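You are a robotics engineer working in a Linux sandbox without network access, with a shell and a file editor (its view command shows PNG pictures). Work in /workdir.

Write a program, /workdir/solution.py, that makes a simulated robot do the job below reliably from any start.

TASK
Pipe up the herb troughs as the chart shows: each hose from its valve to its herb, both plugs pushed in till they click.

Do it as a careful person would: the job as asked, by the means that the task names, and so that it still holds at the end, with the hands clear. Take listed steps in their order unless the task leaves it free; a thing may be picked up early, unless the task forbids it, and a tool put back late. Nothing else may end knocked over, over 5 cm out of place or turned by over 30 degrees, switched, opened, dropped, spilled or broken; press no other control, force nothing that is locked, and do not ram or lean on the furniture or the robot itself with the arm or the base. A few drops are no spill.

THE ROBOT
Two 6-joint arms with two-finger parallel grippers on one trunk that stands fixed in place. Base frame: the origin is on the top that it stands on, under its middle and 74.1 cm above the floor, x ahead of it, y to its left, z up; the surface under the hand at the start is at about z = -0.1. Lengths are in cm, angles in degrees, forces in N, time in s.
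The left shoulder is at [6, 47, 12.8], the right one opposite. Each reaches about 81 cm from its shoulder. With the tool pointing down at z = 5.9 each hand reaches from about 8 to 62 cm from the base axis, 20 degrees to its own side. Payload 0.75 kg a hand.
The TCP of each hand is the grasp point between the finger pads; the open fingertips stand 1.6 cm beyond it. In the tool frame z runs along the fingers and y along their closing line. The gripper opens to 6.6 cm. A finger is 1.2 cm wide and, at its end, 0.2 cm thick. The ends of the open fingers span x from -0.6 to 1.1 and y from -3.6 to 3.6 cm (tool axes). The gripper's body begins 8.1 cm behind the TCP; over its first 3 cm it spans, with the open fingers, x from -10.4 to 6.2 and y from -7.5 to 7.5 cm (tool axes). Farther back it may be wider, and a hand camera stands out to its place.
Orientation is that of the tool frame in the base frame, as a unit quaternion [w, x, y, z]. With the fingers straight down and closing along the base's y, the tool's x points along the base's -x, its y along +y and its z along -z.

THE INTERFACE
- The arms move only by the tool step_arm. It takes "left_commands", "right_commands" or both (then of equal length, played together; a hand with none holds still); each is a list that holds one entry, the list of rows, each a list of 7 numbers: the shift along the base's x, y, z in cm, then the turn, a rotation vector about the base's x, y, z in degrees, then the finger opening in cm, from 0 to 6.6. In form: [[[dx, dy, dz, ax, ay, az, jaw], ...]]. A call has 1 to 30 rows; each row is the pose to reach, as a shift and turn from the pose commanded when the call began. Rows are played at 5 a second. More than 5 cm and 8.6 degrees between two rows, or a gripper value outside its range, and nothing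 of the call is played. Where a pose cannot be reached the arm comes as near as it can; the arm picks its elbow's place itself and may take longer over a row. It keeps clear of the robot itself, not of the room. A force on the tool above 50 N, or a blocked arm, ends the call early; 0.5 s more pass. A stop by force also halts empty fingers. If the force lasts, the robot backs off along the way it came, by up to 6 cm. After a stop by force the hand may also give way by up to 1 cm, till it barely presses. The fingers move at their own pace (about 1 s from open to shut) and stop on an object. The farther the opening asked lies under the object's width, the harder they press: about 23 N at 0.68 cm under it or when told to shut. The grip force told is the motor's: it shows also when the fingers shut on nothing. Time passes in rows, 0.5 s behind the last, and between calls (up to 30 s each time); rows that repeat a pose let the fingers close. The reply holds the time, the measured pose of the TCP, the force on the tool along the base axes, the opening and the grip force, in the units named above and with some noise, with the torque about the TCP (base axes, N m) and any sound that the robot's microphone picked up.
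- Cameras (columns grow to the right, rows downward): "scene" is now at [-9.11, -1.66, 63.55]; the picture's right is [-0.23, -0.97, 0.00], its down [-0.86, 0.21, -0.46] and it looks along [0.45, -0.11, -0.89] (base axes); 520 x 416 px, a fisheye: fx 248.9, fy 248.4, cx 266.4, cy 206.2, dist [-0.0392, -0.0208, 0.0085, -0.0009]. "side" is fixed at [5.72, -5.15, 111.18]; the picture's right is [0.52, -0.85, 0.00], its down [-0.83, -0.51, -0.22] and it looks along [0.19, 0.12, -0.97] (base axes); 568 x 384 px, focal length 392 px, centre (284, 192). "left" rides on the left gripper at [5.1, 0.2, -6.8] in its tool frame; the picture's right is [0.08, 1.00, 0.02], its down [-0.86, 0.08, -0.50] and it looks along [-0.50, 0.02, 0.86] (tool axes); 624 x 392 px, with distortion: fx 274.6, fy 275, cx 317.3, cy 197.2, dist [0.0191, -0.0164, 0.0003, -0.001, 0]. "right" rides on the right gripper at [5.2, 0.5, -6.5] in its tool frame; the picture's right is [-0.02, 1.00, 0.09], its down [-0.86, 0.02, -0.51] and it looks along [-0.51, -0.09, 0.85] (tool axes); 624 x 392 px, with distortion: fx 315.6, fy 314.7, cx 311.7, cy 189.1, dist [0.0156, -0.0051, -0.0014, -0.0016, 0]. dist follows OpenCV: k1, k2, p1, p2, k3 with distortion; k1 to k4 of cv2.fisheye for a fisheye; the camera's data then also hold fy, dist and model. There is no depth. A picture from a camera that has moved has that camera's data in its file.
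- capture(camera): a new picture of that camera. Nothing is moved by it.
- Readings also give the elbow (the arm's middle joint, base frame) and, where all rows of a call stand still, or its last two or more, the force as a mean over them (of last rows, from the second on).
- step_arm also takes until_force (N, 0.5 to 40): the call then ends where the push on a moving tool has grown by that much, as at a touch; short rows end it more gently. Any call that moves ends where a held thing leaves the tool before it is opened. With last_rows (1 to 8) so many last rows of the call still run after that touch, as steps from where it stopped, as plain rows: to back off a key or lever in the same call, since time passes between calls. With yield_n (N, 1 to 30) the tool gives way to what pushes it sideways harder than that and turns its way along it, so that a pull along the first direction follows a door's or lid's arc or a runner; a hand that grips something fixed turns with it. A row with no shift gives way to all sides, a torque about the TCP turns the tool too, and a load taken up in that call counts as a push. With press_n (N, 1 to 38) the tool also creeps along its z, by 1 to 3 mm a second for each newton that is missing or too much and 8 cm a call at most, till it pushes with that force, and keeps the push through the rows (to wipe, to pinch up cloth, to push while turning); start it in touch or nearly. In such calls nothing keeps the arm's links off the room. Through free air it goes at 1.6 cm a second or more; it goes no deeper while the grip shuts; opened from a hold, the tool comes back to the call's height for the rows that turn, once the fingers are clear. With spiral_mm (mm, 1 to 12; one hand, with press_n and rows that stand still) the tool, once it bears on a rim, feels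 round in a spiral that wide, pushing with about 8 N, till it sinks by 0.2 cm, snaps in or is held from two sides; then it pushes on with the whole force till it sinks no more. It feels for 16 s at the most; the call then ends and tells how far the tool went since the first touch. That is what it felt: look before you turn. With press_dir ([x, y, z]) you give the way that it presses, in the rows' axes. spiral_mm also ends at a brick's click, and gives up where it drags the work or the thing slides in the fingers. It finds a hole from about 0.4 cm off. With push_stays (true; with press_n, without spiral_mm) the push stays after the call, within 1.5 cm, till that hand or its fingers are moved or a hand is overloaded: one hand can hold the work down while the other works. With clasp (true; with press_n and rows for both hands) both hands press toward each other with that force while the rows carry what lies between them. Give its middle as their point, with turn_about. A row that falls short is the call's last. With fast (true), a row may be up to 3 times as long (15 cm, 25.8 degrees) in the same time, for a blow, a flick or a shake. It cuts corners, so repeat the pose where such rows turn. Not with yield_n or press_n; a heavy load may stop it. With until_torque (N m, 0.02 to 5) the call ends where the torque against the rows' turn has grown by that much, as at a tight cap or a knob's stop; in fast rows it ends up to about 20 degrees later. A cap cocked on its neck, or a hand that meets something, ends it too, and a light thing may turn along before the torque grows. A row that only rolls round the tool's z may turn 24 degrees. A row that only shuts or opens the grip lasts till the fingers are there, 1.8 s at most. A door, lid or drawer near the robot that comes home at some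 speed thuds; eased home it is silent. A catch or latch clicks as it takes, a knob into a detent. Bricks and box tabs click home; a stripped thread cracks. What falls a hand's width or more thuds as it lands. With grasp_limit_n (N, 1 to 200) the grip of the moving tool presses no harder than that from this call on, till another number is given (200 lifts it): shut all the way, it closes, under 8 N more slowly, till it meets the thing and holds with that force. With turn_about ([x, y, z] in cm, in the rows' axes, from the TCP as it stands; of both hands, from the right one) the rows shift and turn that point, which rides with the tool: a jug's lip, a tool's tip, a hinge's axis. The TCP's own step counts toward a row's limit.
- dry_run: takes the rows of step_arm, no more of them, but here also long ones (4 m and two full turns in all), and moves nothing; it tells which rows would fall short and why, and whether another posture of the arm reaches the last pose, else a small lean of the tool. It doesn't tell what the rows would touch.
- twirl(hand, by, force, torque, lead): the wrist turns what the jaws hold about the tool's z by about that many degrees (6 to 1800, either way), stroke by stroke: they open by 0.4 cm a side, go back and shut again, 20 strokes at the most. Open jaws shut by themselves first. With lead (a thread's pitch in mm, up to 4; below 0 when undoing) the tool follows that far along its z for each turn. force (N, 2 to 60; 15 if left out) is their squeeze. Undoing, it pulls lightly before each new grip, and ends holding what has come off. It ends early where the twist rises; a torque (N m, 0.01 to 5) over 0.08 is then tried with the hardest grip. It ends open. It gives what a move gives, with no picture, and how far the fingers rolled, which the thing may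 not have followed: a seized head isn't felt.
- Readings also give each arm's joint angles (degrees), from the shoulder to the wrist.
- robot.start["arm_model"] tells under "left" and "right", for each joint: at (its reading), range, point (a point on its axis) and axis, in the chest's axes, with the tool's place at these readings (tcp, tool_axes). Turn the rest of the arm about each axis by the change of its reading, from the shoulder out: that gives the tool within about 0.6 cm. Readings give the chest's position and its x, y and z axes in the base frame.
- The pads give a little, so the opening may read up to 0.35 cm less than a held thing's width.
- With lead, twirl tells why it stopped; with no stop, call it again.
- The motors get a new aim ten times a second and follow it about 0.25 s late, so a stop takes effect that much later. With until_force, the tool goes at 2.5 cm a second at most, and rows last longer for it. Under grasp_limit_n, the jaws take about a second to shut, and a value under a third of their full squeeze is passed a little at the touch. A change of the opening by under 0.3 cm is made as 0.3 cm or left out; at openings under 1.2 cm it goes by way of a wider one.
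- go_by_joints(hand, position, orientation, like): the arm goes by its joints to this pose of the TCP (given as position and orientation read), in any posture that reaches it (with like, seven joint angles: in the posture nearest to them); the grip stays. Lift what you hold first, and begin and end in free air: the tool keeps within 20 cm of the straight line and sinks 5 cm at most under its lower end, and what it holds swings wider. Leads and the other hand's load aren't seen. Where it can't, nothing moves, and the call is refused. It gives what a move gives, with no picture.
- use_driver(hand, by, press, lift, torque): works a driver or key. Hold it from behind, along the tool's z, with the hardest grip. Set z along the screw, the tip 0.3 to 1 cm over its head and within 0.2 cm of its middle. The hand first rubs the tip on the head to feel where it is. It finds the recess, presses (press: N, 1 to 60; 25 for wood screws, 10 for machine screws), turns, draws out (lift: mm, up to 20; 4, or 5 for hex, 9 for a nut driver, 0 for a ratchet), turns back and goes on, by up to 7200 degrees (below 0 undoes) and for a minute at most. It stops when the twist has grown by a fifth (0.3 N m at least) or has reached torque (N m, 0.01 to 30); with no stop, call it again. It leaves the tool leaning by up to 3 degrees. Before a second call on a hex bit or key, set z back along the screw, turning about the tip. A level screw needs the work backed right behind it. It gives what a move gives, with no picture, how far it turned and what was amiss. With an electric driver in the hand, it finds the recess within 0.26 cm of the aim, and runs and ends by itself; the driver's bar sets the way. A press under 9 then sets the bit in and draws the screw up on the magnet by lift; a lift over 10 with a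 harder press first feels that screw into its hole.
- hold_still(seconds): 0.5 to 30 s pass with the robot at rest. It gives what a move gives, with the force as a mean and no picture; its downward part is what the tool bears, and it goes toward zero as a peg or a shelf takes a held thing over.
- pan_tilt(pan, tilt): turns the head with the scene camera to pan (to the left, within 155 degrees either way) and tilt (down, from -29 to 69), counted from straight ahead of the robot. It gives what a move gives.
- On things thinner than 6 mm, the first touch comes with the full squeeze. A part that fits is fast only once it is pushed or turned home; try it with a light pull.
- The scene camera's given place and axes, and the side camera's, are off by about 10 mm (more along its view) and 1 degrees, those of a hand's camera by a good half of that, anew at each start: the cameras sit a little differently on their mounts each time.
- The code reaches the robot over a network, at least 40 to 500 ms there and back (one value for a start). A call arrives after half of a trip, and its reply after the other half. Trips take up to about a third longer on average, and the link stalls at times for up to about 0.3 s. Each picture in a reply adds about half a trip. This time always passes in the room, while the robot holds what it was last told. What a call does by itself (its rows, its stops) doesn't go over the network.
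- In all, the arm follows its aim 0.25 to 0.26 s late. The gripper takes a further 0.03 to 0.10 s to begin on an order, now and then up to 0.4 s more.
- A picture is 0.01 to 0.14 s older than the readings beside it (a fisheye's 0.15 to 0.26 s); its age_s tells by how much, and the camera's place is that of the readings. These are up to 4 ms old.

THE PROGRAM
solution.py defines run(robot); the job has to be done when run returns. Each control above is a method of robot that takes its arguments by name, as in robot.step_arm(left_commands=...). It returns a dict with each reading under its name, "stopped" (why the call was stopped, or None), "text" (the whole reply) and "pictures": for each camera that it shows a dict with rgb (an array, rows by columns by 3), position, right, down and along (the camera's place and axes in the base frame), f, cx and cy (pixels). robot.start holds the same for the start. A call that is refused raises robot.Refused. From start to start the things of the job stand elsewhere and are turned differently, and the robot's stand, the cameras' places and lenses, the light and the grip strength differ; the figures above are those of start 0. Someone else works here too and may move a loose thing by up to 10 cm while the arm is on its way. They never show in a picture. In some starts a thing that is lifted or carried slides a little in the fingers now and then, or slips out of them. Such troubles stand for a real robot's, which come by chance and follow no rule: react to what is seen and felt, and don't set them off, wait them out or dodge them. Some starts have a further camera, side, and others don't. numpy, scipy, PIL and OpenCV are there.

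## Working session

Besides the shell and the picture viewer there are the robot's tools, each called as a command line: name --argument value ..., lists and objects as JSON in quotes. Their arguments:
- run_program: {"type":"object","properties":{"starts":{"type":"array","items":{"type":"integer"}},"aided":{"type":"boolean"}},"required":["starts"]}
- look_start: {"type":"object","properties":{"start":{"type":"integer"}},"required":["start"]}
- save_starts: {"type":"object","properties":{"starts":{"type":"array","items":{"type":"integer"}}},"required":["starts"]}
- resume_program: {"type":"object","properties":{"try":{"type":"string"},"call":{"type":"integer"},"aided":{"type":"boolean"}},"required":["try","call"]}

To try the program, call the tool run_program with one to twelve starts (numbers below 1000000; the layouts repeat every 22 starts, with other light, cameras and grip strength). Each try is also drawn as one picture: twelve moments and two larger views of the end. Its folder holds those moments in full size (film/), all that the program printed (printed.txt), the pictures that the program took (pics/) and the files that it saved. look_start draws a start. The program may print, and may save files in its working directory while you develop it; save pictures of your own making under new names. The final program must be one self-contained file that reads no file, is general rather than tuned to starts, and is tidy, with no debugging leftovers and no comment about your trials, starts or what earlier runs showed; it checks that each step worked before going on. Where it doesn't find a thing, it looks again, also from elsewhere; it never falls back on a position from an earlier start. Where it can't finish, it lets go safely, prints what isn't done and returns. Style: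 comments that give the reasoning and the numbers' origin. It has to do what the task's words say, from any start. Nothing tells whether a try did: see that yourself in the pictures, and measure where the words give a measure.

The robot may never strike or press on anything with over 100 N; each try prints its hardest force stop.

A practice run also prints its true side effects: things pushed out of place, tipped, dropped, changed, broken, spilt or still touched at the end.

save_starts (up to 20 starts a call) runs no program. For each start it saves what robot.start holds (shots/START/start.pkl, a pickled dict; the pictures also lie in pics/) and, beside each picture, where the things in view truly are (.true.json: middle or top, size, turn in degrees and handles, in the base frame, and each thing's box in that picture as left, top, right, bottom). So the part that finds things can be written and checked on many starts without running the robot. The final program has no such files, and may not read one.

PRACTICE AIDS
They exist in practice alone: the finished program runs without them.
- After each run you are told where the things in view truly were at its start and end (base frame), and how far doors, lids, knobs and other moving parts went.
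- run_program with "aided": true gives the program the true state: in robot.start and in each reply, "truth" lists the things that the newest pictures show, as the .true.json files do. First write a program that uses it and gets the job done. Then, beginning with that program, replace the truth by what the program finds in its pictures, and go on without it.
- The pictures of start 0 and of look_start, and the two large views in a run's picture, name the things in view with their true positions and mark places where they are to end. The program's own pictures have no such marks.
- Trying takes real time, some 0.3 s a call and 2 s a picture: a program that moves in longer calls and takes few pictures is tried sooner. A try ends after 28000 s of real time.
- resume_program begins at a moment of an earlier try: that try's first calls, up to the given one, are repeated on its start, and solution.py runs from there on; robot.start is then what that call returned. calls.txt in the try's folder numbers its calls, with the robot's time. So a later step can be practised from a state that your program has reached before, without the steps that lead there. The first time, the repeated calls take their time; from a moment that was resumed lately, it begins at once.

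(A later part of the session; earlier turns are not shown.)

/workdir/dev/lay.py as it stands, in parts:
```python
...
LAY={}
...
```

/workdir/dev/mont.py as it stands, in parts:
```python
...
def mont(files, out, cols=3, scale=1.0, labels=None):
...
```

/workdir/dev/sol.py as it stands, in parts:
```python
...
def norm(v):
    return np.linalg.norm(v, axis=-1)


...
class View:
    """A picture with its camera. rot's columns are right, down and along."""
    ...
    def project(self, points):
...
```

```bash
cd /workdir && cat parts/20_arm.py && cat parts/30_view.py
```

```text
# ---------------------------------------------------------------------------
# The arms
# ---------------------------------------------------------------------------
class Chain:
    """Kinematics of one arm, from the robot's own arm model."""

    JOINTS = [0, 1, 3, 4, 5, 6]     # the model's third entry is a locked joint

    def __init__(self, model, chest):
        self.at = np.array(model["at"])[self.JOINTS]
        self.range = np.array(model["range"])[self.JOINTS]
        self.points = np.array(model["point"])[self.JOINTS] + chest
        self.axes = unit(np.array(model["axis"])[self.JOINTS])
        self.tcp = np.array(model["tcp"]) + chest
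        self.tool = square_up(np.array(model["tool_axes"]).T)

    def links(self, q):
        """TCP, tool axes, and each joint's point and axis."""
        rot, shift = np.eye(3), np.zeros(3)
        points, axes = np.empty((6, 3)), np.empty((6, 3))
        for k in range(6):
            points[k], axes[k] = rot @ self.points[k] + shift, rot @ self.axes[k]
            rot = rot @ turn(self.axes[k] * (q[k] - self.at[k]))
            shift = points[k] - rot @ self.points[k]
        return rot @ self.tcp + shift, rot @ self.tool, points, axes

    def pose(self, q):
        return self.links(q)[:2]

    def solve(self, p, rot, q):
        """Joint angles near q that give the pose, or None if there are none."""
        q = np.array(q, float)
        for _ in range(25):
            tcp, tool, points, axes = self.links(q)
            error = np.r_[p - tcp, np.degrees(cv2.Rodrigues(rot @ tool.T)[0].ravel())]
            if abs(error).max() < 2e-3:
                return q
            jac = np.vstack([np.radians(np.cross(axes, tcp - points).T), axes.T])
            step = np.linalg.solve(jac.T @ jac + 1e-5 * np.eye(6), jac.T @ error)
            q += step * min(1.0, 25.0 / abs(step).max())
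        return None


class Friction:
    """Learns by how much each joint's command has to lead the joint.

    A joint only moves once its command leads it by a friction angle, over a
    degree at the shoulder, and it sags with its load by as much again: each is
    a centimetre at the fingers. One Kalman filter per joint fits
    lead = way * (a + b * load) + c * load + d to every move that is made.
    """

    # Starting values (degrees) from stepping each joint to and fro.
    STICK = np.array([0.15, 1.1, 0.4, 0.12, 0.15, 0.05])
    SAG = np.array([0.0, 0.6, 0.5, 0.0, 0.0, 0.0])

    def __init__(self, chain):
        self.chain = chain
        self.state = np.c_[self.STICK, np.zeros(6), self.SAG, np.zeros(6)]
        self.cov = np.array([np.diag(np.square([0.3 * k, 0.3 * k, 0.6, 0.2])) for k in self.STICK])

    def terms(self, q, way):
        _, _, points, axes = self.chain.links(q)
        load = np.cross(axes, points[5] - points)[:, 2] / 50.0    # about 1 at full stretch
        return np.c_[way, way * abs(load), load, np.ones(6)]

    def lead(self, q, way):
        return (self.terms(q, way) * self.state).sum(axis=1)

    def learn(self, q, way, lead, usable, travel):
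        for j, h in enumerate(self.terms(q, way)):
            self.cov[j, 3, 3] += 0.05 ** 2 + (0.01 * travel) ** 2
            if usable[j]:
                gain = self.cov[j] @ h / (h @ self.cov[j] @ h + 0.12 ** 2)
                self.state[j] += gain * np.clip(lead[j] - h @ self.state[j], -1.5, 1.5)
                self.cov[j] -= np.outer(gain, h @ self.cov[j])


class Arm:
    """Moves one soft arm and keeps its latest readings."""

    ROW_CM, ROW_DEG, ROWS = 4.8, 8.3, 30    # within step_arm's 5 cm, 8.6 deg, 30 rows
    STIFFNESS = np.array([270, 270, 270, 90, 90, 40])   # N cm per degree, with the fingers pinned

    def __init__(self, robot, name):
        self.robot, self.name = robot, name
        self.side = 1 if name == "left" else -1
        self.chain = Chain(robot.start["arm_model"][name], np.array(robot.start["chest position"]))
        self.friction = Friction(self.chain)
        self.skew = np.eye(3)       # true tool axes = skew @ axes as read
        self.way = np.zeros(6)      # the way each joint was last turned
        self.heard = []
        self.read(robot.start)
        self.aim = (self.p, self.rot_read)
        self.jaw = min(self.opening, JAW_OPEN)

    @property
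    def rot(self):
        return self.skew @ self.rot_read

    def read(self, reply):
        w, x, y, z = reply[self.name + "_orientation"]
        self.rot_read = Rotation.from_quat([x, y, z, w]).as_matrix()
        self.p = np.array(reply[self.name + "_position"], float)
        self.force = np.array(reply.get(self.name + "_mean force", reply[self.name + "_contact_force"]))
        self.opening = reply[self.name + "_opening"]
        # The pose is told more finely than the joint angles, so refine them by it.
        coarse = np.array(reply[self.name + "_joint angles"], float)[Chain.JOINTS]
        fine = self.chain.solve(self.p, self.rot_read, coarse)
        self.q = coarse if fine is None else fine
        if reply.get("heard"):
            self.heard.append(str(reply["heard"]))

    def command(self, poses, rest=2):
        """Commands straight lines through the poses (axes as read), then rests."""
        rows = between([self.aim, *poses], self.ROW_CM, self.ROW_DEG)
        rows += [(rows or [self.aim])[-1]] * rest
        while rows:
            p0, r0 = self.aim
            # A row's turn counts from the call's start and must stay under half a turn.
            part = list(itertools.takewhile(lambda row: norm(turn_of(row[1] @ r0.T)) < 150, rows[:self.ROWS]))
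            rows = rows[len(part):]
            table = [[*map(float, p - p0), *map(float, turn_of(r @ r0.T)), float(self.jaw)] for p, r in part]
            reply = self.robot.step_arm(**{self.name + "_commands": [table]})
            self.read(reply)
            self.aim = part[-1]
            if reply["stopped"]:
                self.aim = (self.p, self.rot_read)
                raise Setback(f"the {self.name} arm {reply['stopped']}")

    def anchor(self):
        """Sets the commanded pose to a known one: step_arm only takes changes."""
        x, y, z, w = Rotation.from_matrix(self.aim[1]).as_quat()
        like = np.insert(self.q, 2, 0.0)
        self.read(self.robot.go_by_joints(hand=self.name, position=self.aim[0].tolist(),
                                          orientation=[w, x, y, z], like=like.tolist()))

    def move(self, p, rot, via=(), pace=1.0, push=None):
        """Goes to a pose (true axes), allowing for the joints' friction.
        push is a force (N) to exert meanwhile. It is None in free air, and only
        such moves tell anything about the friction."""
        rows, start, q = [], self.q, self.q
        for point, axes in between([(self.p, self.rot), *via, (p, rot)], 3.0 * pace, 6.0 * pace):
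            before, q = q, self.chain.solve(point, self.skew.T @ axes, q)
            if q is None:
                raise Setback(f"a pose is out of the {self.name} arm's reach")
            self.way = np.where(abs(q - before) < 0.03, self.way, np.sign(q - before))
            lead = self.friction.lead(q, self.way)
            if push is not None:
                # Just aiming deeper would push away from the shoulder, as the arm is
                # seven times stiffer that way than across; so each joint gets its share.
                tcp, _, points, joint_axes = self.chain.links(q)
                lead += np.cross(joint_axes, tcp - points) @ push / self.STIFFNESS
            rows.append(self.chain.pose(q + lead))
        self.command(rows)
        if push is None:
            seen = q + lead - self.q
            usable = (self.way * (self.q - start) > 0.1) | (self.way * (seen - lead) > 0)
            self.friction.learn(self.q, self.way, seen, usable, abs(q - start)[:3].max())

    def settle(self, p, rot, within=0.1, tries=4):
        for _ in range(tries):
            if norm(self.p - p) < within and norm(turn_of(self.rot @ rot.T)) < 1.5:
                break
            self.move(p, rot, pace=0.3)

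    def set_jaw(self, jaw):
        self.jaw = jaw
        self.command([], rest=4)


# ---------------------------------------------------------------------------
# Pictures, and fitting models to the edges in them
# ---------------------------------------------------------------------------
class View:
    """A picture with its camera. rot's columns are right, down and along."""

    def __init__(self, picture):
        self.rgb = np.asarray(picture["rgb"], np.float32)
        self.p = np.array(picture["position"], float)
        self.rot = square_up(np.array([picture["right"], picture["down"], picture["along"]], float).T)
        self.f = np.array([picture["f"], picture.get("fy", picture["f"])], float)
        self.centre = np.array([picture["cx"], picture["cy"]], float)
        self.dist = np.array(picture.get("dist", np.zeros(5)), float)
        self.fisheye = picture.get("model") == "fisheye"
        self.clear = np.ones(self.rgb.shape[:2], np.float32)    # 0 where a finger hides the room

    def project(self, points):
        c = (np.asarray(points, float) - self.p) @ self.rot
        xy = c[..., :2] / np.maximum(c[..., 2:], 1e-2)
        r2, k = (xy ** 2).sum(axis=-1, keepdims=True), self.dist
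        if self.fisheye:
            r = np.sqrt(r2) + 1e-9
            t = np.arctan(r)
            xy = xy * t * (1 + k[0] * t ** 2 + k[1] * t ** 4 + k[2] * t ** 6 + k[3] * t ** 8) / r
        else:
            r2 = np.minimum(r2, 3.0)    # beyond the picture the polynomial would fold back
            shear = np.clip(xy, -2, 2) @ k[[3, 2]]
            xy = xy * (1 + k[0] * r2 + k[1] * r2 ** 2 + k[4] * r2 ** 3 + 2 * shear[..., None]) + r2 * k[[3, 2]]
        return xy * self.f + self.centre

    def rays(self, pixels):
        matrix = np.array([[self.f[0], 0, self.centre[0]], [0, self.f[1], self.centre[1]], [0, 0, 1]])
        undistort = cv2.fisheye.undistortPoints if self.fisheye else cv2.undistortPoints
        xy = undistort(np.array(pixels, float).reshape(-1, 1, 2), matrix, self.dist).reshape(-1, 2)
        return unit(np.c_[xy, np.ones(len(xy))] @ self.rot.T)

    def on_level(self, pixels, z):
        rays = self.rays(pixels)
        return self.p + rays * ((z - self.p[2]) / np.minimum(rays[:, 2:], -1e-3))

    def sample(self, image, points):
        return pixels_at(image, self.project(points))

    def fill(self, points, grow=0):
        """Mask of the points' convex hull in the picture."""
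        mask = np.zeros(self.rgb.shape[:2], np.uint8)
        corners = np.clip(self.project(points), -5000, 5000).round().astype(np.int32)
        cv2.fillConvexPoly(mask, cv2.convexHull(corners), 1)
        return widen(mask, grow)


def pixels_at(image, uv):
    """The image at subpixel places, zero outside it."""
    uv = np.asarray(uv, np.float32)
    rows = uv.reshape(uv.shape[0] if uv.ndim > 2 else 1, -1, 2)
    return cv2.remap(image, rows, None, cv2.INTER_LINEAR).reshape(uv.shape[:-1] + image.shape[2:])


def widen(mask, by):
    disc = cv2.getStructuringElement(cv2.MORPH_ELLIPSE, (2 * by + 1, 2 * by + 1))
    return cv2.dilate(mask.astype(np.uint8), disc) > 0


def blur(image, sigma):
    return cv2.GaussianBlur(np.asarray(image, np.float32), (0, 0), sigma)


def hsv(rgb):
    """Hue (-60 to 300, so that red is not split), saturation and value."""
    h, s, v = np.moveaxis(cv2.cvtColor(np.asarray(rgb, np.float32), cv2.COLOR_RGB2HSV), -1, 0)
    return (h + 60) % 360 - 60, s, v


def tint(rgb, colour, ground):
    """1 on the colour and 0 on the ground, in shadow too, and on black."""
    own = colour - unit(ground) * (colour @ unit(ground))
    return (rgb @ (own / (own @ own + 1e-6))).astype(np.float32)


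def likeness(a, b):
    """Normalised correlation of two patches."""
    a, b = a - a.mean(), b - b.mean()
    return float((a * b).sum() / np.sqrt((a * a).sum() * (b * b).sum() + 1e-9))


def line_edge(feature, a, b, outward, n):
    """Edges are (feature, points, tangents, outward directions); the named
    feature image falls when it crosses them outward."""
    a, b = np.array(a, float), np.array(b, float)
    points = a + np.linspace(0, 1, n)[:, None] * (b - a)
    return feature, points, np.tile(unit(b - a), (n, 1)), np.tile(np.array(outward, float), (n, 1))


def arc_edge(feature, centre, u, v, radius, degrees):
    cos, sin = np.cos(np.radians(degrees))[:, None], np.sin(np.radians(degrees))[:, None]
    outward = cos * u + sin * v
    return feature, centre + radius * outward, cos * v - sin * u, outward


def fit_edges(view, model, features, x, prior, sigma, reaches, masked=True):
    """Moves a model's parameters x until its edges lie on the picture's.

    model(x) lists edges. features maps their names to images in which a proper
    edge is a step of about 1. Each round looks as many pixels to either side as
    reaches says. Returns x, the share of the visible edge points that were met
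    within a pixel, and the share of all points that are visible.
    """
    def places(values):
        return view.project(np.vstack([edge[1] for edge in model(values)]))

    x = np.array(x, float)
    clear = view.clear if masked else np.ones_like(view.clear)
    for reach in reaches:
        offsets = np.arange(-reach - 2, reach + 2.01, 0.5)
        found, normals, strength, visible = [], [], [], []
        for name, points, tangents, outward in model(x):
            uv = view.project(points)
            normal = unit(view.project(points + 0.01 * tangents) - uv)[:, ::-1] * [1, -1]
            normal *= np.sign(((view.project(points + 0.01 * outward) - uv) * normal).sum(axis=1))[:, None]
            track = uv[:, None] + offsets[:, None] * normal[:, None]
            fall = -2 * ndimage.gaussian_filter1d(pixels_at(features[name], track), 1.4, axis=1, order=1)
            k = 3 + (fall * np.exp(-0.5 * (offsets / reach) ** 2))[:, 3:-3].argmax(axis=1)
            low, peak, high = (fall[np.arange(len(k)), k + d] for d in (-1, 0, 1))
            fine = np.clip(0.5 * (high - low) / np.maximum(2 * peak - low - high, 1e-6), -1, 1)
            found.append(uv + (offsets[k] + 0.5 * fine)[:, None] * normal)
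            normals.append(normal)
            strength.append(peak)
            visible.append(pixels_at(clear, track).min(axis=1) > 0.99)
        found, normals, visible = np.vstack(found), np.vstack(normals), np.concatenate(visible)
        # A sharp unit step falls by about 0.35 a pixel; grain by under 0.03.
        weight = np.clip((np.concatenate(strength) - 0.03) / 0.09, 0, 1) * visible

        def misses(values):
            return ((places(values) - found) * normals).sum(axis=1)

        for _ in range(3):
            miss = misses(x)
            jac = np.array([(misses(x + 1e-3 * e) - miss) / 1e-3 for e in np.eye(len(x))]).T
            w = weight / (1 + (miss / (0.35 * reach)) ** 2)
            x -= np.linalg.solve(jac.T @ (jac * w[:, None]) + np.diag(1 / np.square(sigma)),
                                 jac.T @ (w * miss) + (x - prior) / np.square(sigma))
    met = (abs(misses(x)) < 1.0) & (weight > 0.2)
    return x, met.sum() / max(visible.sum(), 1), visible.mean()
```

```bash
cd /workdir && cat dev/devlog.py dev/aid.py dev/t_ins3.py dev/mont.py
```

```text
# ---- dev logging
import pickle as _pk, time as _tm, traceback as _tb
np.set_printoptions(suppress=True,linewidth=200,precision=2)
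LOG=[]
class Spy:
    def __init__(s,r):
        s.r=r; s.start=r.start; s.Refused=r.Refused; s.truth=r.start.get('truth',[]); s.n=0; s.t=0
    def __getattr__(s,k):
        def f(**kw):
            s.n+=1
            o=getattr(s.r,k)(**kw); s.truth=o.get('truth',s.truth); s.t=o.get('time',s.t)
            LOG.append(dict(n=s.n,call=k,kw=kw,o={a:b for a,b in o.items() if a!='text'})); return o
        return f
def run(robot):
    global SPY
    SPY=Spy(robot)
    try: test(SPY)
    except Exception: print(_tb.format_exc())
    _pk.dump(dict(start=dict(robot.start),log=LOG),open('log.pkl','wb')); print(' '*3000)
NOM={'short herb trough':17.3,'long herb trough':24.0,'valve block':20.57}
def t_plugs(colour,truth=None):
    return [(np.array(t['centre']),heading(t['yaw']+90,t['tilt']-90)) for t in (truth or SPY.truth) if t['name']==colour+' hose plug']
def t_near(colour,p,truth=None): return min(t_plugs(colour,truth),key=lambda t:norm(t[0]-p))
TB={}
def t_boxes():
    for t in SPY.truth:
        if t['name'] in NOM: TB[t['name'][0]]=dict(c=np.r_[t['centre'][:2],t['foot_top_z'][0]],yaw=wrap(t['yaw']+90),s=t['size'][0]/NOM[t['name']],tilt=t['tilt'])
    return TB
def t_socket(k,u):
    b=TB[k]; return b['c']+b['s']*turn([0,0,b['yaw']])@[-FACE,u,SOCKET_Z],b['yaw']
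def test(robot):
    arms=[Arm(robot,'left'),Arm(robot,'right')]; Z=np.zeros(3)
    for A in arms:
        A.move([32,A.side*38,28],attitude(0,10)); A.anchor()
    robot.pan_tilt(pan=0,tilt=52)
    def cap(A): robot.capture(camera=A.name); t_boxes()
    def job(A,colour,near,k,u,off,V=0,tilt=35):
        robot.capture(camera='scene'); c,d=t_near(colour,np.array(near)); R=attitude(yaw_of(d),tilt)
        p=c-.3*d+1.04*UP; A.jaw=4
        A.move(p+UP*4,R,via=[(p+UP*16,R)]); A.settle(p+UP*3,R); cap(A)
        A.move(p+UP*1.2,R,pace=.3);A.move(p-UP*.1,R,pace=.3,push=Z); A.set_jaw(0)
        A.move(p+UP*4,R); cap(A); c,d=t_near(colour,A.p); print(colour,k,u,'in hand',(c-A.p)@A.rot)
        if k not in TB:
            A.move(p+UP*14,R); A.move([38,{'v':0,'l':-29,'s':24}[k],14],attitude(0,25)); cap(A)
        S,yaw=t_socket(k,u); Q=turn([0,0,yaw]); S=S+Q@[0,*off]+.1*UP
        def state():
            c,d=t_near(colour,A.p); S1,y1=t_socket(k,u); return c,d,(c+d*TIP*TB[k]['s']-S1-.1*UP)@turn([0,0,y1])
        R=attitude(yaw,tilt,-15*A.side*(k=='v')); A.move(S-Q[:,0]*8+UP,R)
        cap(A); S,yaw=t_socket(k,u); Q=turn([0,0,yaw]); S=S+.1*UP+Q@[0,*off]; X=Q[:,0]
        for dist in (3.5,3,2,1.2,.6,.2):
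            cap(A); c,d,e=state()
            if dist>=3: R=turn(np.degrees(np.cross(d,X)))@A.rot
            tip=(c+d*TIP*TB[k]['s']-A.p)@A.rot
            p=S-X*dist-R@tip; A.move(p,R,pace=.3)
        cap(A); print(' want',off,'got',state()[2],'ctl',(A.p-p)@Q)
        out=' '; tip=tip*[1,0,1]; T0=p+R@tip+.2*X
        for a in np.arange(0,1.9,.15):
            amp=6 if a<.35 else 15
            via=[(T0+X*a-turn(X*amp*sg)@R@tip,turn(X*amp*sg)@R) for sg in (1,-1)]
            A.move(T0+X*a-R@tip,R,via=via,push=min(4,10*a)*X-UP*V*(a>.4)); cap(A); c,d,e=state(); slid=(t_socket(k,u)[0]-S)@X
            out+=f'{a:.2f}:{e[0]:.2f}/{slid:.1f}/{pitch_of(d):.0f} '
            if A.heard or a>.7 and e[0]<.12: break
        print(out,e,*A.heard)
        A.heard=[]; A.move(A.p,A.rot,push=Z); A.set_jaw(3); A.move(A.p+UP*4-Q[:,0]*4,R)
        A.move([32,A.side*38,28],attitude(0,10),via=[(A.p+UP*12-Q[:,0]*3,R)])
    job(arms[0],'red',[20,0,0],'v',7.62,(0,0.),4)
    job(arms[1],'orange',[30,-10,0],'v',-7.62,(0,0.),7)
    job(arms[0],'yellow',[36,5,0],'v',3.81,(0.3,0.0),4)
    job(arms[1],'white',[32,-12,0],'v',-3.81,(0.,0.3),4)
    job(arms[1],'orange',[30,-50,0],'l',-7.59,(0.3,0.),4)
    job(arms[0],'red',[30,50,0],'s',-4.28,(0,-0.35),4)
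import sys, cv2, numpy as np
def mont(files, out, cols=3, scale=1.0, labels=None):
    ims=[cv2.imread(f) if isinstance(f,str) else f for f in files]
    h=max(i.shape[0] for i in ims); w=max(i.shape[1] for i in ims)
    H=int(h*scale); W=int(w*scale)
    rows=(len(ims)+cols-1)//cols
    M=np.zeros((rows*H,cols*W,3),np.uint8)
    for k,i in enumerate(ims):
        if i.ndim==2: i=cv2.cvtColor(i,cv2.COLOR_GRAY2BGR)
        if scale!=1: i=cv2.resize(i,(int(i.shape[1]*scale),int(i.shape[0]*scale)),interpolation=cv2.INTER_CUBIC if scale>1 else cv2.INTER_AREA)
        i=i.copy()
        lab=labels[k] if labels else (files[k].replace('/pics/','/')[-32:] if isinstance(files[k],str) else str(k))
        cv2.putText(i,lab,(3,12),0,0.42,(0,0,0),3);cv2.putText(i,lab,(3,12),0,0.42,(0,255,255),1)
        r,c=divmod(k,cols); M[r*H:r*H+i.shape[0],c*W:c*W+i.shape[1]]=i
    cv2.imwrite(out,M)
if __name__=='__main__':
    mont(sys.argv[4:],sys.argv[1],int(sys.argv[2]),float(sys.argv[3]))
```

```bash
cd /workdir && cat dev/cal_finger.py dev/ba.py dev/lay.py; ls dev runs
```

```text
import sys,pickle; sys.path.insert(0,'/workdir/dev')
from sol import *; from mont import mont
np.set_printoptions(suppress=True,linewidth=200,precision=2)
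def toolview(o,last,n):
    v=View(o['pictures'][n]); w,x,y,z=last[n+'_orientation']; R=Rotation.from_quat([x,y,z,w]).as_matrix()
    v.p=(v.p-last[n+'_position'])@R; v.rot=R.T@v.rot; return v
def edges(d,m,op):
    out=[]
    for s in (1,-1):
        y=op/2+0.05; heel=np.array([m[0],s*y,m[6]])+d; toe=np.array([m[1],s*y,m[6]])+d; back=heel+[0,s*m[2],0]
        out+=[line_edge('dark',.85*heel+.15*toe,.15*heel+.85*toe,[0,-s,0],8),line_edge('dark',toe+.15*np.array([m[3],0,-1]),toe+1.5*np.array([m[3],0,-1]),[0,-s,0],12),
              line_edge('dark',back+.1*np.array([m[5],s*m[4],-1]),back+1.8*np.array([m[5],s*m[4],-1]),[1,0,1],14),line_edge('dark',.7*heel+.3*back,.3*heel+.7*back,[1,0,1],4)]
    return out
if __name__=='__main__':
  V=[]
  for s in range(40):
    d=pickle.load(open(f'shots/{s}/start.pkl','rb'))
    for n in('left','right'): V.append([toolview(d,d,n),6.6,np.zeros(3),0])
  m=np.array([.6,-.6,.2,-.2,.5,.2,1.6])
  for it in range(5):
    X=[]
    for e in V:
        v=e[0]; dark=np.clip((90-v.rgb.max(2))/70,0,1)
        if it<2:
            best=[]
            E=edges(np.zeros(3),m,6.6); P=np.vstack([k[1] for k in E]); O=np.vstack([k[3] for k in E])
            D=np.array(list(itertools.product(np.arange(-1.2,1.21,.1),np.arange(-1.2,1.21,.1),np.arange(-1.6,1.61,.2))))@v.rot.T
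            sc=(v.sample(dark,P-.1*O+D[:,None])-v.sample(dark,P+.1*O+D[:,None])).mean(1); e[2]=D[sc.argmax()]
        x,q,_=fit_edges(v,lambda x:edges(x[:3],x[3:],6.6),{'dark':dark},np.r_[e[2],m],np.r_[0,0,0,m],[.6,.6,.6,.001,.3,.1,.3,.3,.001,.001],(8,4,2))
        e[2]=x[:3]; e[3]=q
        if q>.75: X.append(np.r_[x,x[:3]@v.rot])
    X=np.array(X); m=np.median(X,0)[3:10]; print(len(X),np.median(X,0),X.std(0))
  ims=[]
  for v,op,d,q in V[:12]:
    i=v.rgb[...,::-1].astype(np.uint8).copy()
    for k in edges(d,m,op):
        for u in v.project(k[1]): cv2.circle(i,tuple(u.round().astype(int).tolist()),1,(0,255,0))
    ims.append(i[90:290,100:524])
  mont(ims,'view/a.png',4,1)
import sys; sys.path.insert(0,'/workdir/dev')
from base1 import *; from mont import mont; from cam0 import *
from scipy.optimize import least_squares
from scipy import ndimage as ni
def blobs(m,lo,hi):
    n,l,st,c=cv2.connectedComponentsWithStats(m.astype(np.uint8)); H,W=m.shape
    return [(c[i],l==i,st[i]) for i in range(1,n) if lo<st[i,4]<hi and st[i,0]>1 and st[i,1]>1 and st[i,0]+st[i,2]<W-1 and st[i,1]+st[i,3]<H-1]
def ring(m,a,b): 
    m=m.astype(np.uint8); return (cv2.dilate(m,np.ones((b,b)))>0)&~(cv2.dilate(m,np.ones((a,a)))>0)
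def feats(rgb):
    f=cv2.GaussianBlur(rgb,(0,0),.7).astype(np.float32); h,s,v=cv2.split(cv2.cvtColor(f/255,cv2.COLOR_RGB2HSV)); h=(h+60)%360-60
    F={k:[] for k in 'disc hole digit red orange yellow blue'.split()}
    org=(h>0)&(h<30)&(s>.6)&(v>.15); grn=(h>75)&(h<175)&(s>.25)&(v>.08)&(v<.5)
    cl=cv2.morphologyEx(f[...,0],cv2.MORPH_CLOSE,np.ones((61,61)))
    for c,m,st in blobs(ni.binary_fill_holes(~org&(v<.2))&~org,40,4000):
        if org[ring(m,3,7)].mean()>.9 and .65<st[4]/st[2]/st[3]<.88 and np.median(v[m])<.15: F['disc'].append(c)
    g=f[...,1]; bg=cv2.medianBlur(g.astype(np.uint8),31).astype(np.float32)
    for c,m,st in blobs(g<.6*bg,5,400):
        if grn[ring(m,9,15)].mean()>.95 and st[4]/st[2]/st[3]>.6: F['hole'].append(c)
    for c,m,st in blobs(g>1.6*bg,15,900):
        if grn[ring(m,5,9)].mean()>.85: F['digit'].append(c)
    for k,m0 in dict(red=(h>-12)&(h<9)&(s>.65),orange=(h>11)&(h<32)&(s>.68),yellow=(h>36)&(h<58)&(s>.66),blue=(h>195)&(h<240)&(s>.4)).items():
        for c,m,st in blobs(m0&(v>.13),80,4000):
            hull=cv2.convexHull(cv2.findNonZero(m.astype(np.uint8))); M=cv2.moments(hull)
            if st[4]/M['m00']>.85 and (v[ring(m,5,11)]<.12).mean()<.25: F[k].append(np.array([M['m10'],M['m01']])/M['m00'])
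    return F
NOM={'short herb trough':17.3,'long herb trough':24.0,'valve block':20.57}
def model(m,truth,dx):
    out=[]
    for j,(k,t) in enumerate(sorted(truth['T'].items())):
        R=rv([0,0,t['yaw']+90+dx[j]]); o=np.r_[t['centre'][:2],truth['z']]; s=truth['s']
        if k[0]=='v':
            for i in range(5): out+=[('hole',o+s*R@[m[0],(2-i)*m[1],m[2]]),('digit',o+s*R@[m[3],(2-i)*m[1],m[4]])]
        else:
            for u in ([-.5*m[7],.5*m[7]] if k[0]=='s' else [-m[8],0,m[8]]): out.append(('disc',o+s*R@[m[5],u,m[6]]))
    for p in truth['P']: out.append((p['name'].split()[0],p['centre']+m[9]*rv([0,0,p['yaw']+90])[:,0]))
    return [k for k,_ in out],np.array([p for _,p in out])
def moved(v,x):
    c=Cam(v['pic']); Q=rv(x[3:]); c.p=v['tcp']+x[:3]+Q@(c.p-v['tcp']); c.R=Q@c.R; return c
if __name__=='__main__':
    V=[];TR={}
    for s in [0, 2, 4, 6, 9, 11, 13, 17]:
        D=pickle.load(open(f'runs/008_start{s}/log.pkl','rb')); tr=TR[s]=D['log'][-1]
        tr['s']=np.mean([t['size'][0]/NOM[k] for k,t in tr['T'].items()]); tr['z']=np.mean([t['centre'][2]-t['size'][2]/2 for t in tr['T'].values()]+[t['foot_top_z'][0] for t in tr['T'].values()])
        for e in D['log'][:-1]:
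            if e['kind']=='cap' and e['n']!='scene':
                pic=e['o']['pictures'][e['n']]; V.append(dict(s=s,n=e['n'],tag=e['tag'],pic=pic,F=feats(pic['rgb']),tcp=np.array(e['last'][e['n']+'_position']),R=Rq(e['last'][e['n']+'_orientation']),q=np.array(e['last'][e['n']+'_joint angles'])[IDX],x=np.zeros(6)))
    m=np.array([-3,3.85,4.3,-2,6.6,-4.3,4.5,8.2,7.7,0])
    for it,gate in enumerate((25,15,8,5,3)):
        MM={s:model(m,TR[s],np.zeros(3)) for s in TR}
        for v in V:
            ks,P=MM[v['s']]; c=moved(v,v['x']); uv=c.proj(P); ok=((P-c.p)@c.R[:,2])>.5*np.linalg.norm(P-c.p,axis=1); v['m']=[]
            for k,fs in v['F'].items():
                for f in fs:
                    d=np.where(ok&(np.array(ks)==k),np.linalg.norm(uv-f,axis=1),1e9)
                    if d.min()<gate: v['m'].append((d.argmin(),f))
        for gn in range(4):
            MM={s:[model(m+.01*e,TR[s],np.zeros(3))[1] for e in np.vstack([np.zeros(10),np.eye(10)])] for s in TR}
            H=np.eye(10)*.1; g=np.zeros(10); keep=[]; rr=[]
            for v in V:
                if len(v['m'])<2: continue
                I=[i for i,_ in v['m']]; f=np.array([f for _,f in v['m']]); Ms=MM[v['s']]; c=moved(v,v['x']); u=c.proj(Ms[0][I]); r=(u-f).ravel()
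                A=np.array([(moved(v,v['x']+.01*e).proj(Ms[0][I])-u).ravel()/.01 for e in np.eye(6)]).T; B=np.array([(c.proj(M[I])-u).ravel()/.01 for M in Ms[1:]]).T
                w=1/(1+(r/(gate/4))**2); Pm=np.diag(1/np.array([.6,.6,.6,3,3,3])**2)*.5
                Hi=np.linalg.inv(A.T@(A*w[:,None])+Pm); C=A.T@(B*w[:,None]); ga=A.T@(w*r)+Pm@v['x']
                H+=B.T@(B*w[:,None])-C.T@Hi@C; g+=B.T@(w*r)-C.T@Hi@ga; keep.append((v,Hi,C,ga)); rr+=list(r); v['cov']=Hi
            dm=-np.linalg.solve(H,g)*(it>0); m=m+dm
            for v,Hi,C,ga in keep: v['x']=v['x']-Hi@(ga+C@dm)
        print(gate,len(rr),np.std(rr).round(2),m)
    pickle.dump((V,TR,m),open('dev/ba.pkl','wb'))
    print('slant',np.degrees(np.arctan2(m[3]-m[0],m[4]-m[2])))
    for v in V:
        if v['s'] in (0,2,4) and len(v['m'])>=6: print(v['s'],v['n'][0],len(v['m']),v['q'].round(0),v['x'].round(1),np.sqrt(np.diag(v['cov']))[3:].max().round(1))
import json,glob,pickle,numpy as np
LAY={}
for s in range(40):
    L=LAY.setdefault(s%22,dict(B={},P={}))
    for f in glob.glob(f'/workdir/shots/{s}/pics/*.true.json'):
        for t in json.load(open(f))['things']:
            if 'plug' not in t['name']: L['B'][t['name'][0] if 'chart' not in t['name'] else 'c']=(np.array(t['centre']),(t['yaw']+270)%360-180,t['size'])
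            elif 'drip' not in t['name'] and s<22: L['P'][tuple(t['centre'])]=(t['name'].split()[0],(t['yaw']+270)%360-180)
if __name__=='__main__':
  for s,L in LAY.items():
    o=''
    for k,(c,y,size) in sorted(L['B'].items()):
        o+=f' {k}({c[0]:.0f},{c[1]:.0f};{y:.0f})'
        if k in 'sl':
            a=np.radians(y); R=np.array([[np.cos(a),-np.sin(a)],[np.sin(a),np.cos(a)]]); sh=np.array([6,47 if k=='l' else -47])
            l=(sh-c[:2])@R; n=np.clip(l,[-4.4,-size[0]/2+.4],[4.4,size[0]/2-.4]); o+=f'd{np.linalg.norm(l-n):.0f}'
    print(s,o)
dev:
aid.py
an1.py
ba.pkl
ba.py
base0.py
base1.py
build.sh
cal_finger.py
cam0.py
crop.py
devlog.py
lay.py
mont.py
sol.py
stiff.py
t_ctl.py
t_hand.py
t_ins.py
t_ins2.py
t_ins3.py
t_k.py
truths.py

runs:
002_start1
004_start1
005_start1
005_start3
006_start1
007_start1
008_start0
008_start11
008_start13
008_start17
008_start2
008_start4
008_start6
008_start9
009_start2
010_start2
011_start2
011_start24
011_start46
012_start2
013_start24
013_start46
014_start46
015_start24
015_start46
015_start68
016_start24
017_start24
018_start24
018_start46
019_start24
019_start90
```

View /workdir/start0/pics/000_scene.png

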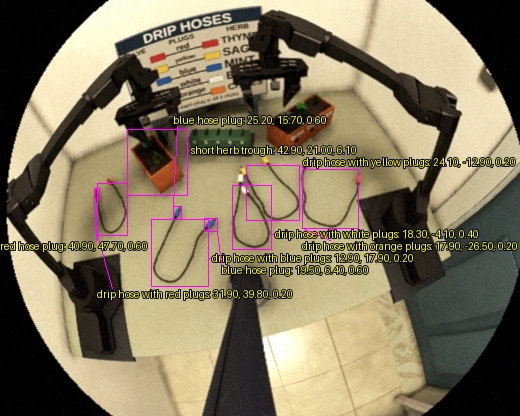

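```bash
cd /workdir && cat > dev/data8.py <<'E'
import sys,pickle; sys.path.insert(0,'/workdir/dev')
from sol import *; from mont import mont
np.set_printoptions(suppress=True,linewidth=200,precision=2)
S8=[0,2,4,6,9,11,13,17]
def load(s): return pickle.load(open(f'/workdir/runs/008_start{s}/log.pkl','rb'))
def bgr(rgb): return np.ascontiguousarray(np.clip(rgb,0,255).astype(np.uint8)[...,::-1])
E
python3 - <<'E'
import sys; sys.path.insert(0,'dev')
from data8 import *
ims=[]
for s in S8:
    D=load(s)
    if s==0: print([(e['kind'],e.get('n'),e.get('tag')) for e in D['log'][:-1] if e['kind']=='cap'])
    for e in D['log'][:-1]:
        if e['kind']=='cap' and e['tag']=='top': ims.append(bgr(e['o']['pictures']['scene']['rgb'])[20:330,40:480])
mont(ims[:6],'view/a.png',3,1.45)
E
```

```text
[('cap', 'scene', 'top'), ('cap', 'scene', 'chart'), ('cap', 'left', 'far'), ('cap', 'left', 'far'), ('cap', 'left', 'valve block'), ('cap', 'left', 'valve block'), ('cap', 'left', 'short herb trough'), ('cap', 'left', 'short herb trough'), ('cap', 'left', 'plug'), ('cap', 'left', 'plug'), ('cap', 'left', 'plug'), ('cap', 'left', 'plug'), ('cap', 'right', 'far'), ('cap', 'right', 'far'), ('cap', 'right', 'valve block'), ('cap', 'right', 'valve block'), ('cap', 'right', 'long herb trough'), ('cap', 'right', 'long herb trough'), ('cap', 'right', 'plug'), ('cap', 'right', 'plug'), ('cap', 'right', 'plug'), ('cap', 'right', 'plug'), ('cap', 'right', 'plug'), ('cap', 'right', 'plug')]
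```

View /workdir/view/a.png

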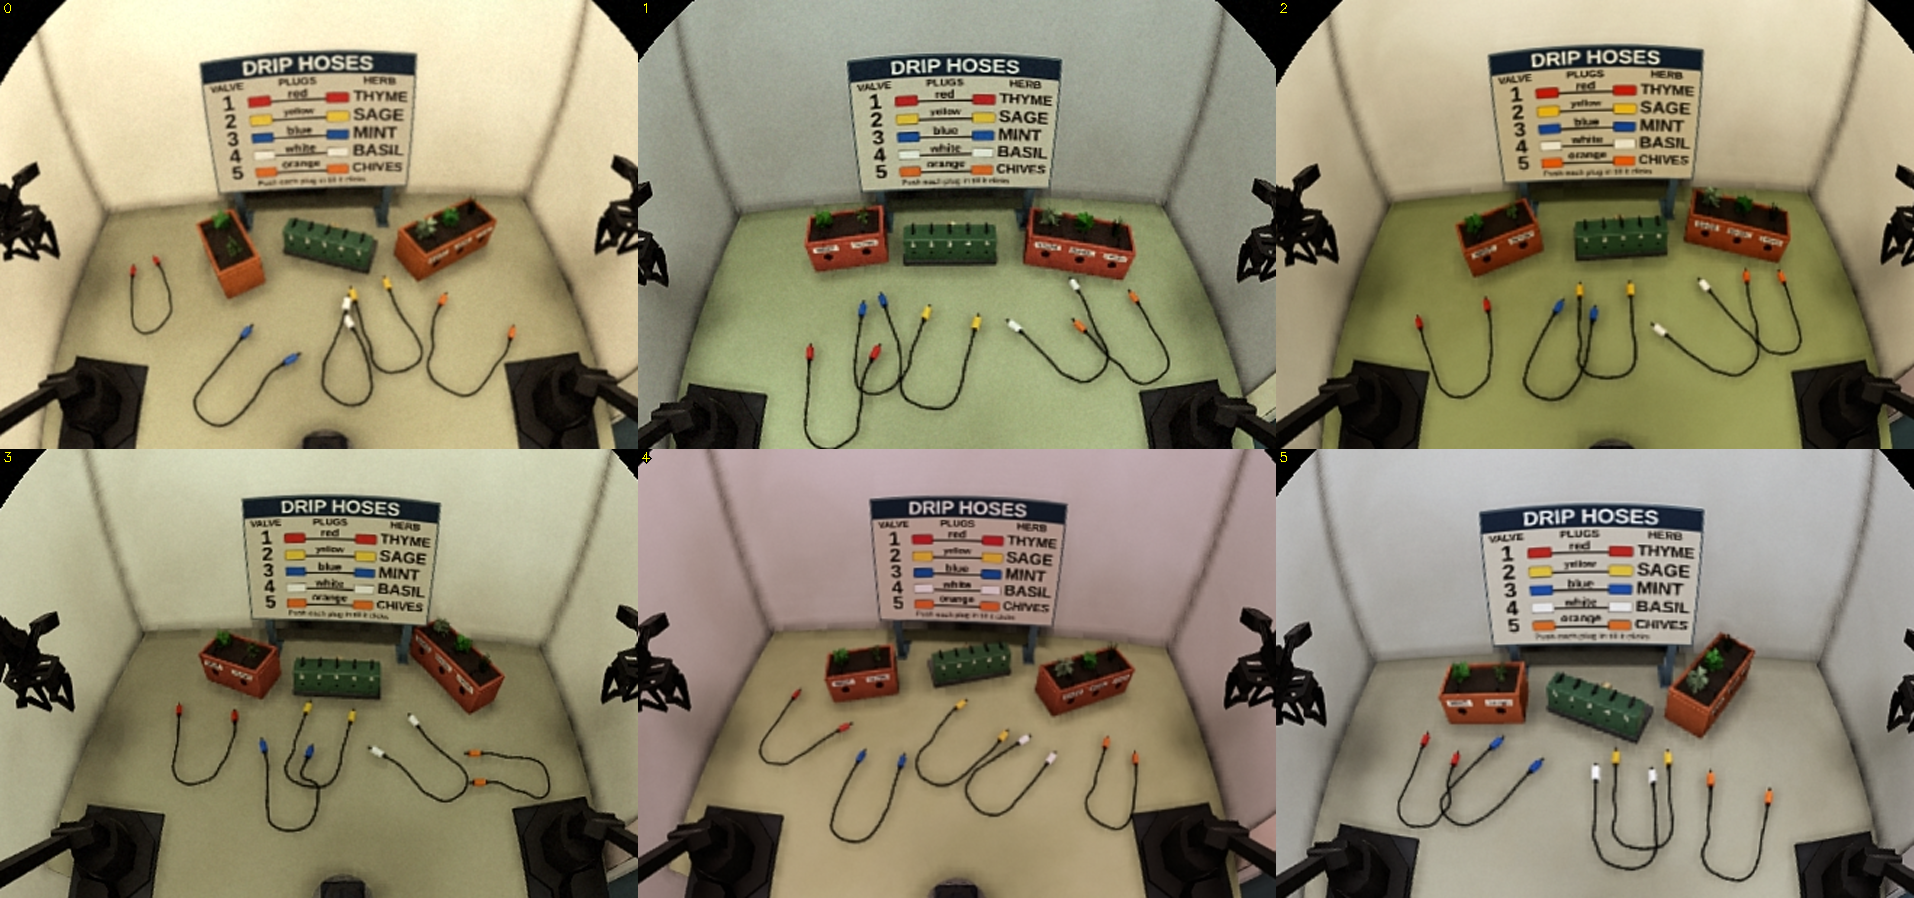

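```bash
cd /workdir && python3 - <<'E'
import sys; sys.path.insert(0,'dev')
from data8 import *
ims=[]
D=load(6)
caps=[e for e in D['log'][:-1] if e['kind']=='cap' and e['n']!='scene']
for i in (0,2,3,4,5,6): e=caps[i]; ims.append(bgr(e['o']['pictures'][e['n']]['rgb']))
D=pickle.load(open('runs/019_start90/log.pkl','rb'))
caps=[e for e in D['log'] if e['call']=='capture' and e['kw']['camera']!='scene']
print(len(caps))
for i in (0,1,4,7,9,-16): e=caps[i]; ims.append(bgr(e['o']['pictures'][e['kw']['camera']]['rgb']))
mont(ims,'view/a.png',3,1)
E
```

```text
107
```

View /workdir/view/a.png

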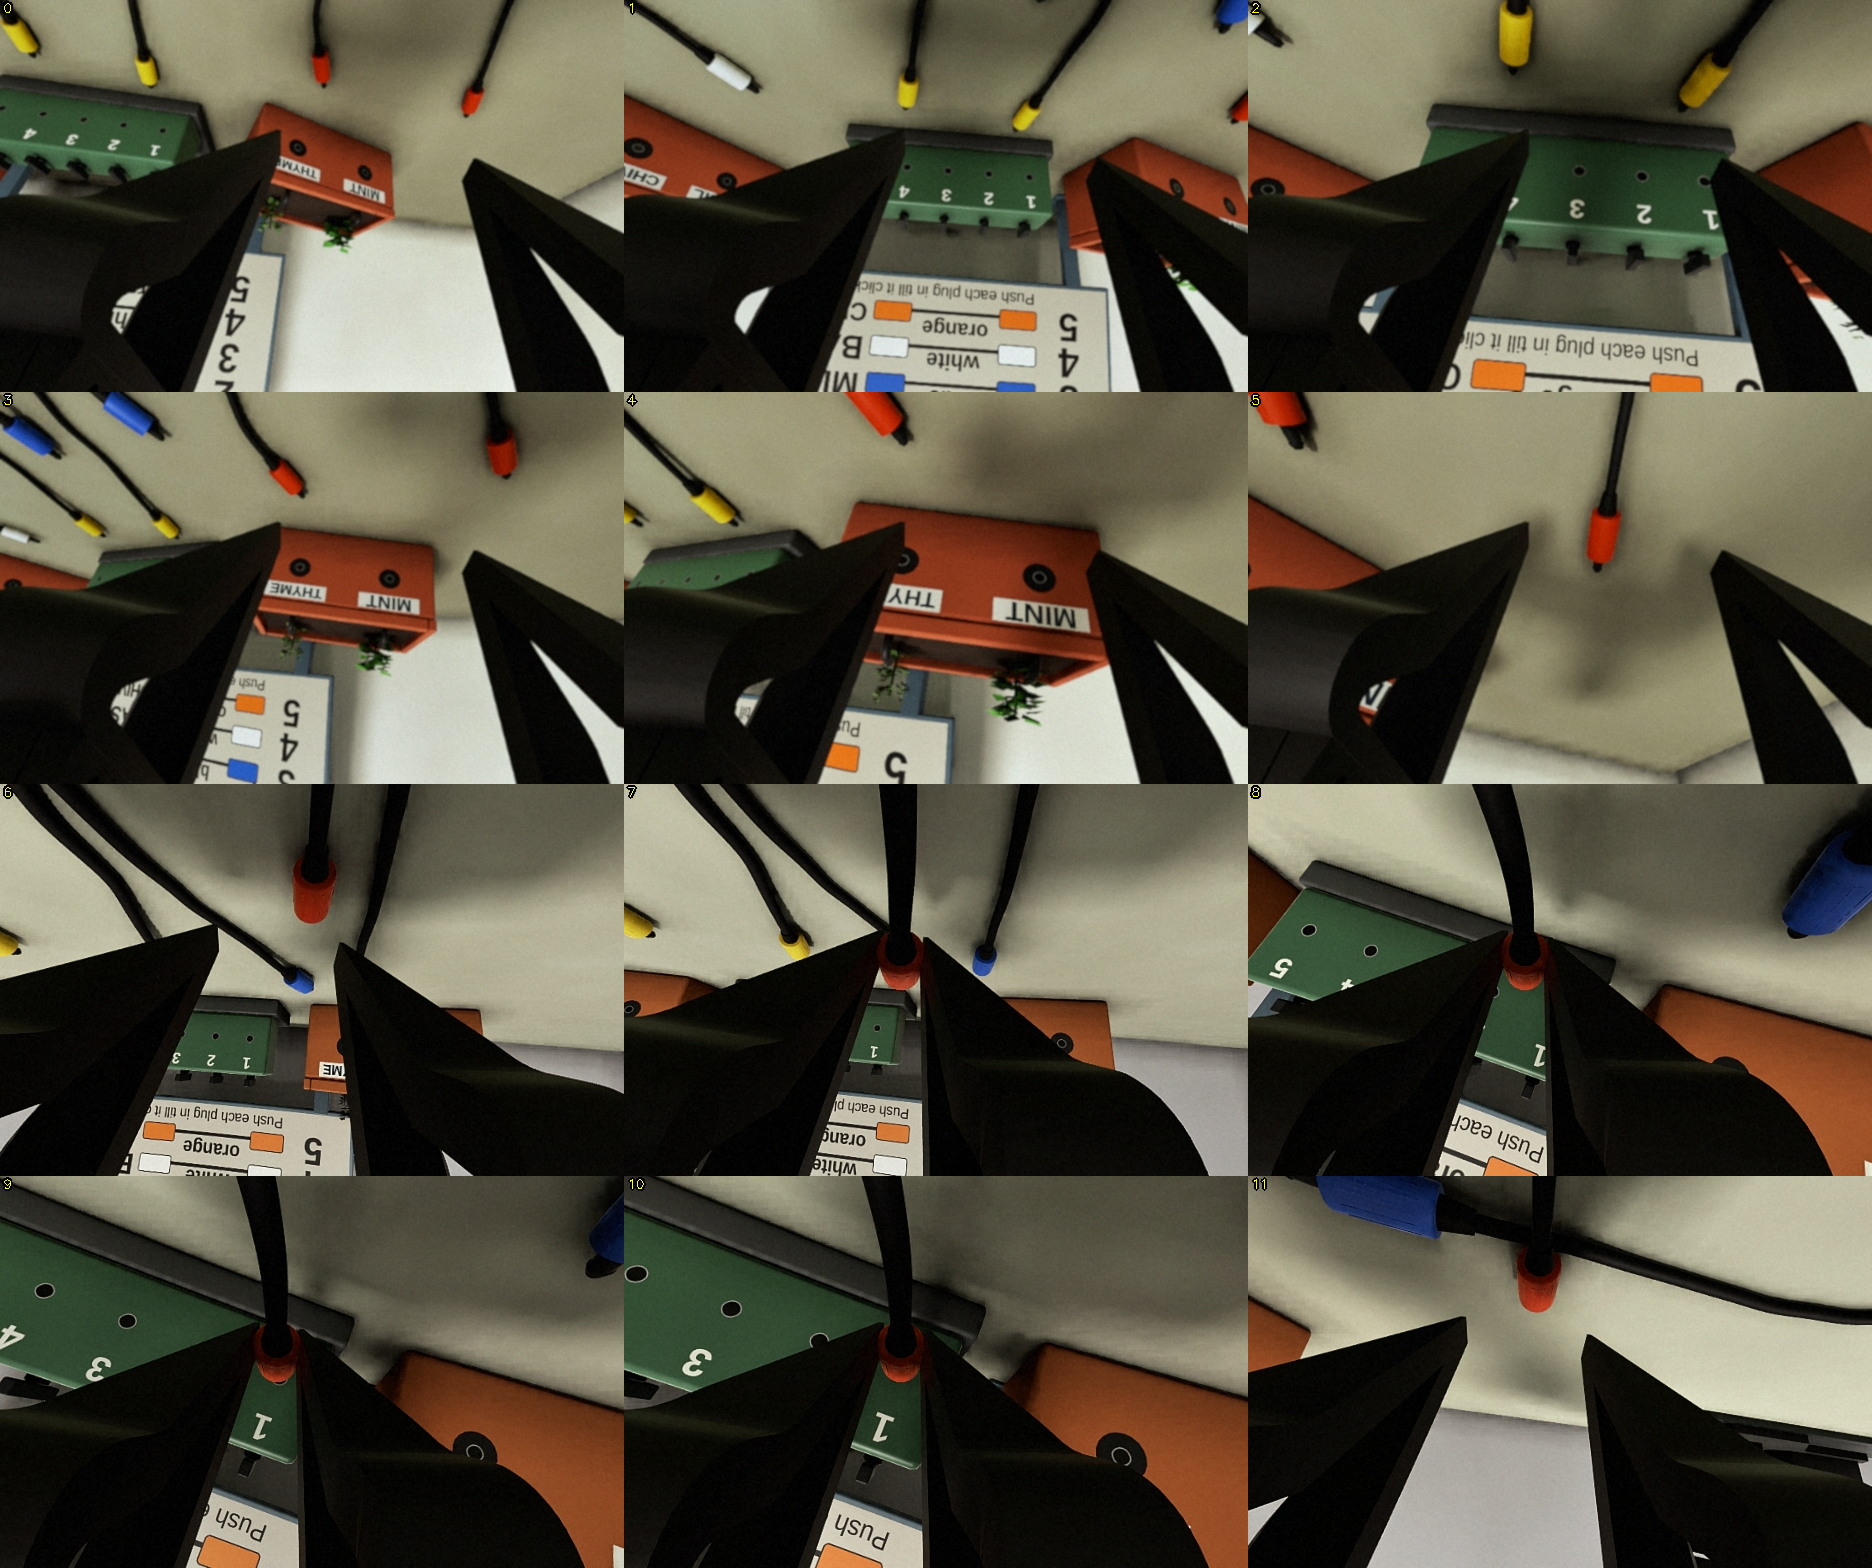

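```bash
cd /workdir
python3 - <<'E'
import sys; sys.path.insert(0,'dev')
from lay import *
import json
for s,L in LAY.items():
    if 'c' in L['B']: c,y,size=L['B']['c']; print(s,c,round(y),size, 'v',L['B'].get('v',[0,0])[:2])
t=json.load(open(glob.glob('shots/3/pics/*scene*.true.json')[0]))
print([x['name'] for x in t['things']]); print(t['things'][0])
import pickle
d=pickle.load(open('shots/3/start.pkl','rb')); print({k:v for k,v in d['pictures']['left'].items() if k!='rgb'}); print(d['left_position'],d['left_orientation'])
E
```

```text
['drip hose with red plugs', 'red hose plug', 'red hose plug', 'drip hose with blue plugs', 'blue hose plug', 'blue hose plug', 'drip hose with yellow plugs', 'yellow hose plug', 'yellow hose plug', 'drip hose with white plugs', 'white hose plug', 'white hose plug', 'drip hose with orange plugs', 'orange hose plug', 'orange hose plug', 'short herb trough']
{'name': 'drip hose with red plugs', 'centre': [25.9, 34.1, 0.1], 'corners': [[36.2, 34.7, 0.4], [20.3, 39.1, 0.0], [19.4, 31.9, 0.0], [34.1, 28.7, 0.4]], 'top_z': 0.4, 'box': [160, 193, 205, 242]}
{'position': array([28.26, 13.6 , 29.9 ]), 'right': array([0.0098, 0.9987, 0.0489]), 'down': array([ 0.8317, -0.0354,  0.5541]), 'along': array([ 0.5551,  0.0352, -0.831 ]), 'f': 260.3, 'cx': 312.8, 'cy': 207.8, 'fy': 260.8, 'dist': array([-0.0153,  0.0194, -0.0008,  0.0008,  0.    ]), 'model': 'radial', 'age_s': 0.045}
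[32.65, 13.84, 23.72] [-0.003, 0.001, 1.0, 0.005]
```

```bash
cd /workdir && python3 - <<'E'
import sys,glob; sys.path.insert(0,'dev')
from data8 import *
ims=[]
for s in S8:
    D=load(s); tr=D['log'][-1]
    for e in D['log'][:-1]:
        if e['kind']=='cap' and e['tag']=='plug':
            v=View(e['o']['pictures'][e['n']]); p=np.array(e['last'][e['n']+'_position'])
            t=min(tr['P'],key=lambda t:norm(t['centre']-p))
            if t['name'].startswith('white'):
                u=v.project(t['centre']).astype(int); ims.append(cv2.getRectSubPix(bgr(v.rgb),(150,150),(float(u[0]),float(u[1]))))
for f in sorted(glob.glob('runs/01[5-9]*/log.pkl')):
    D=pickle.load(open(f,'rb')); got=[]
    for e in D['log']:
        if e['call']=='capture' and e['kw']['camera']!='scene':
            v=View(e['o']['pictures'][e['kw']['camera']])
            P=[t for t in e['o'].get('truth',[]) if t['name']=='white hose plug' and norm(t['centre']-v.p)<12 and abs(v.project(t['centre'])-[312,170]).max()<90]
            if P: u=v.project(P[0]['centre']); got.append(cv2.getRectSubPix(bgr(v.rgb),(150,150),(312,170)))
    ims+=[got[i] for i in (0,1,3,7) if i<len(got)]
print(len(ims)); mont(ims[:40],'view/a.png',8,1.5)
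E
```

```text
19
```

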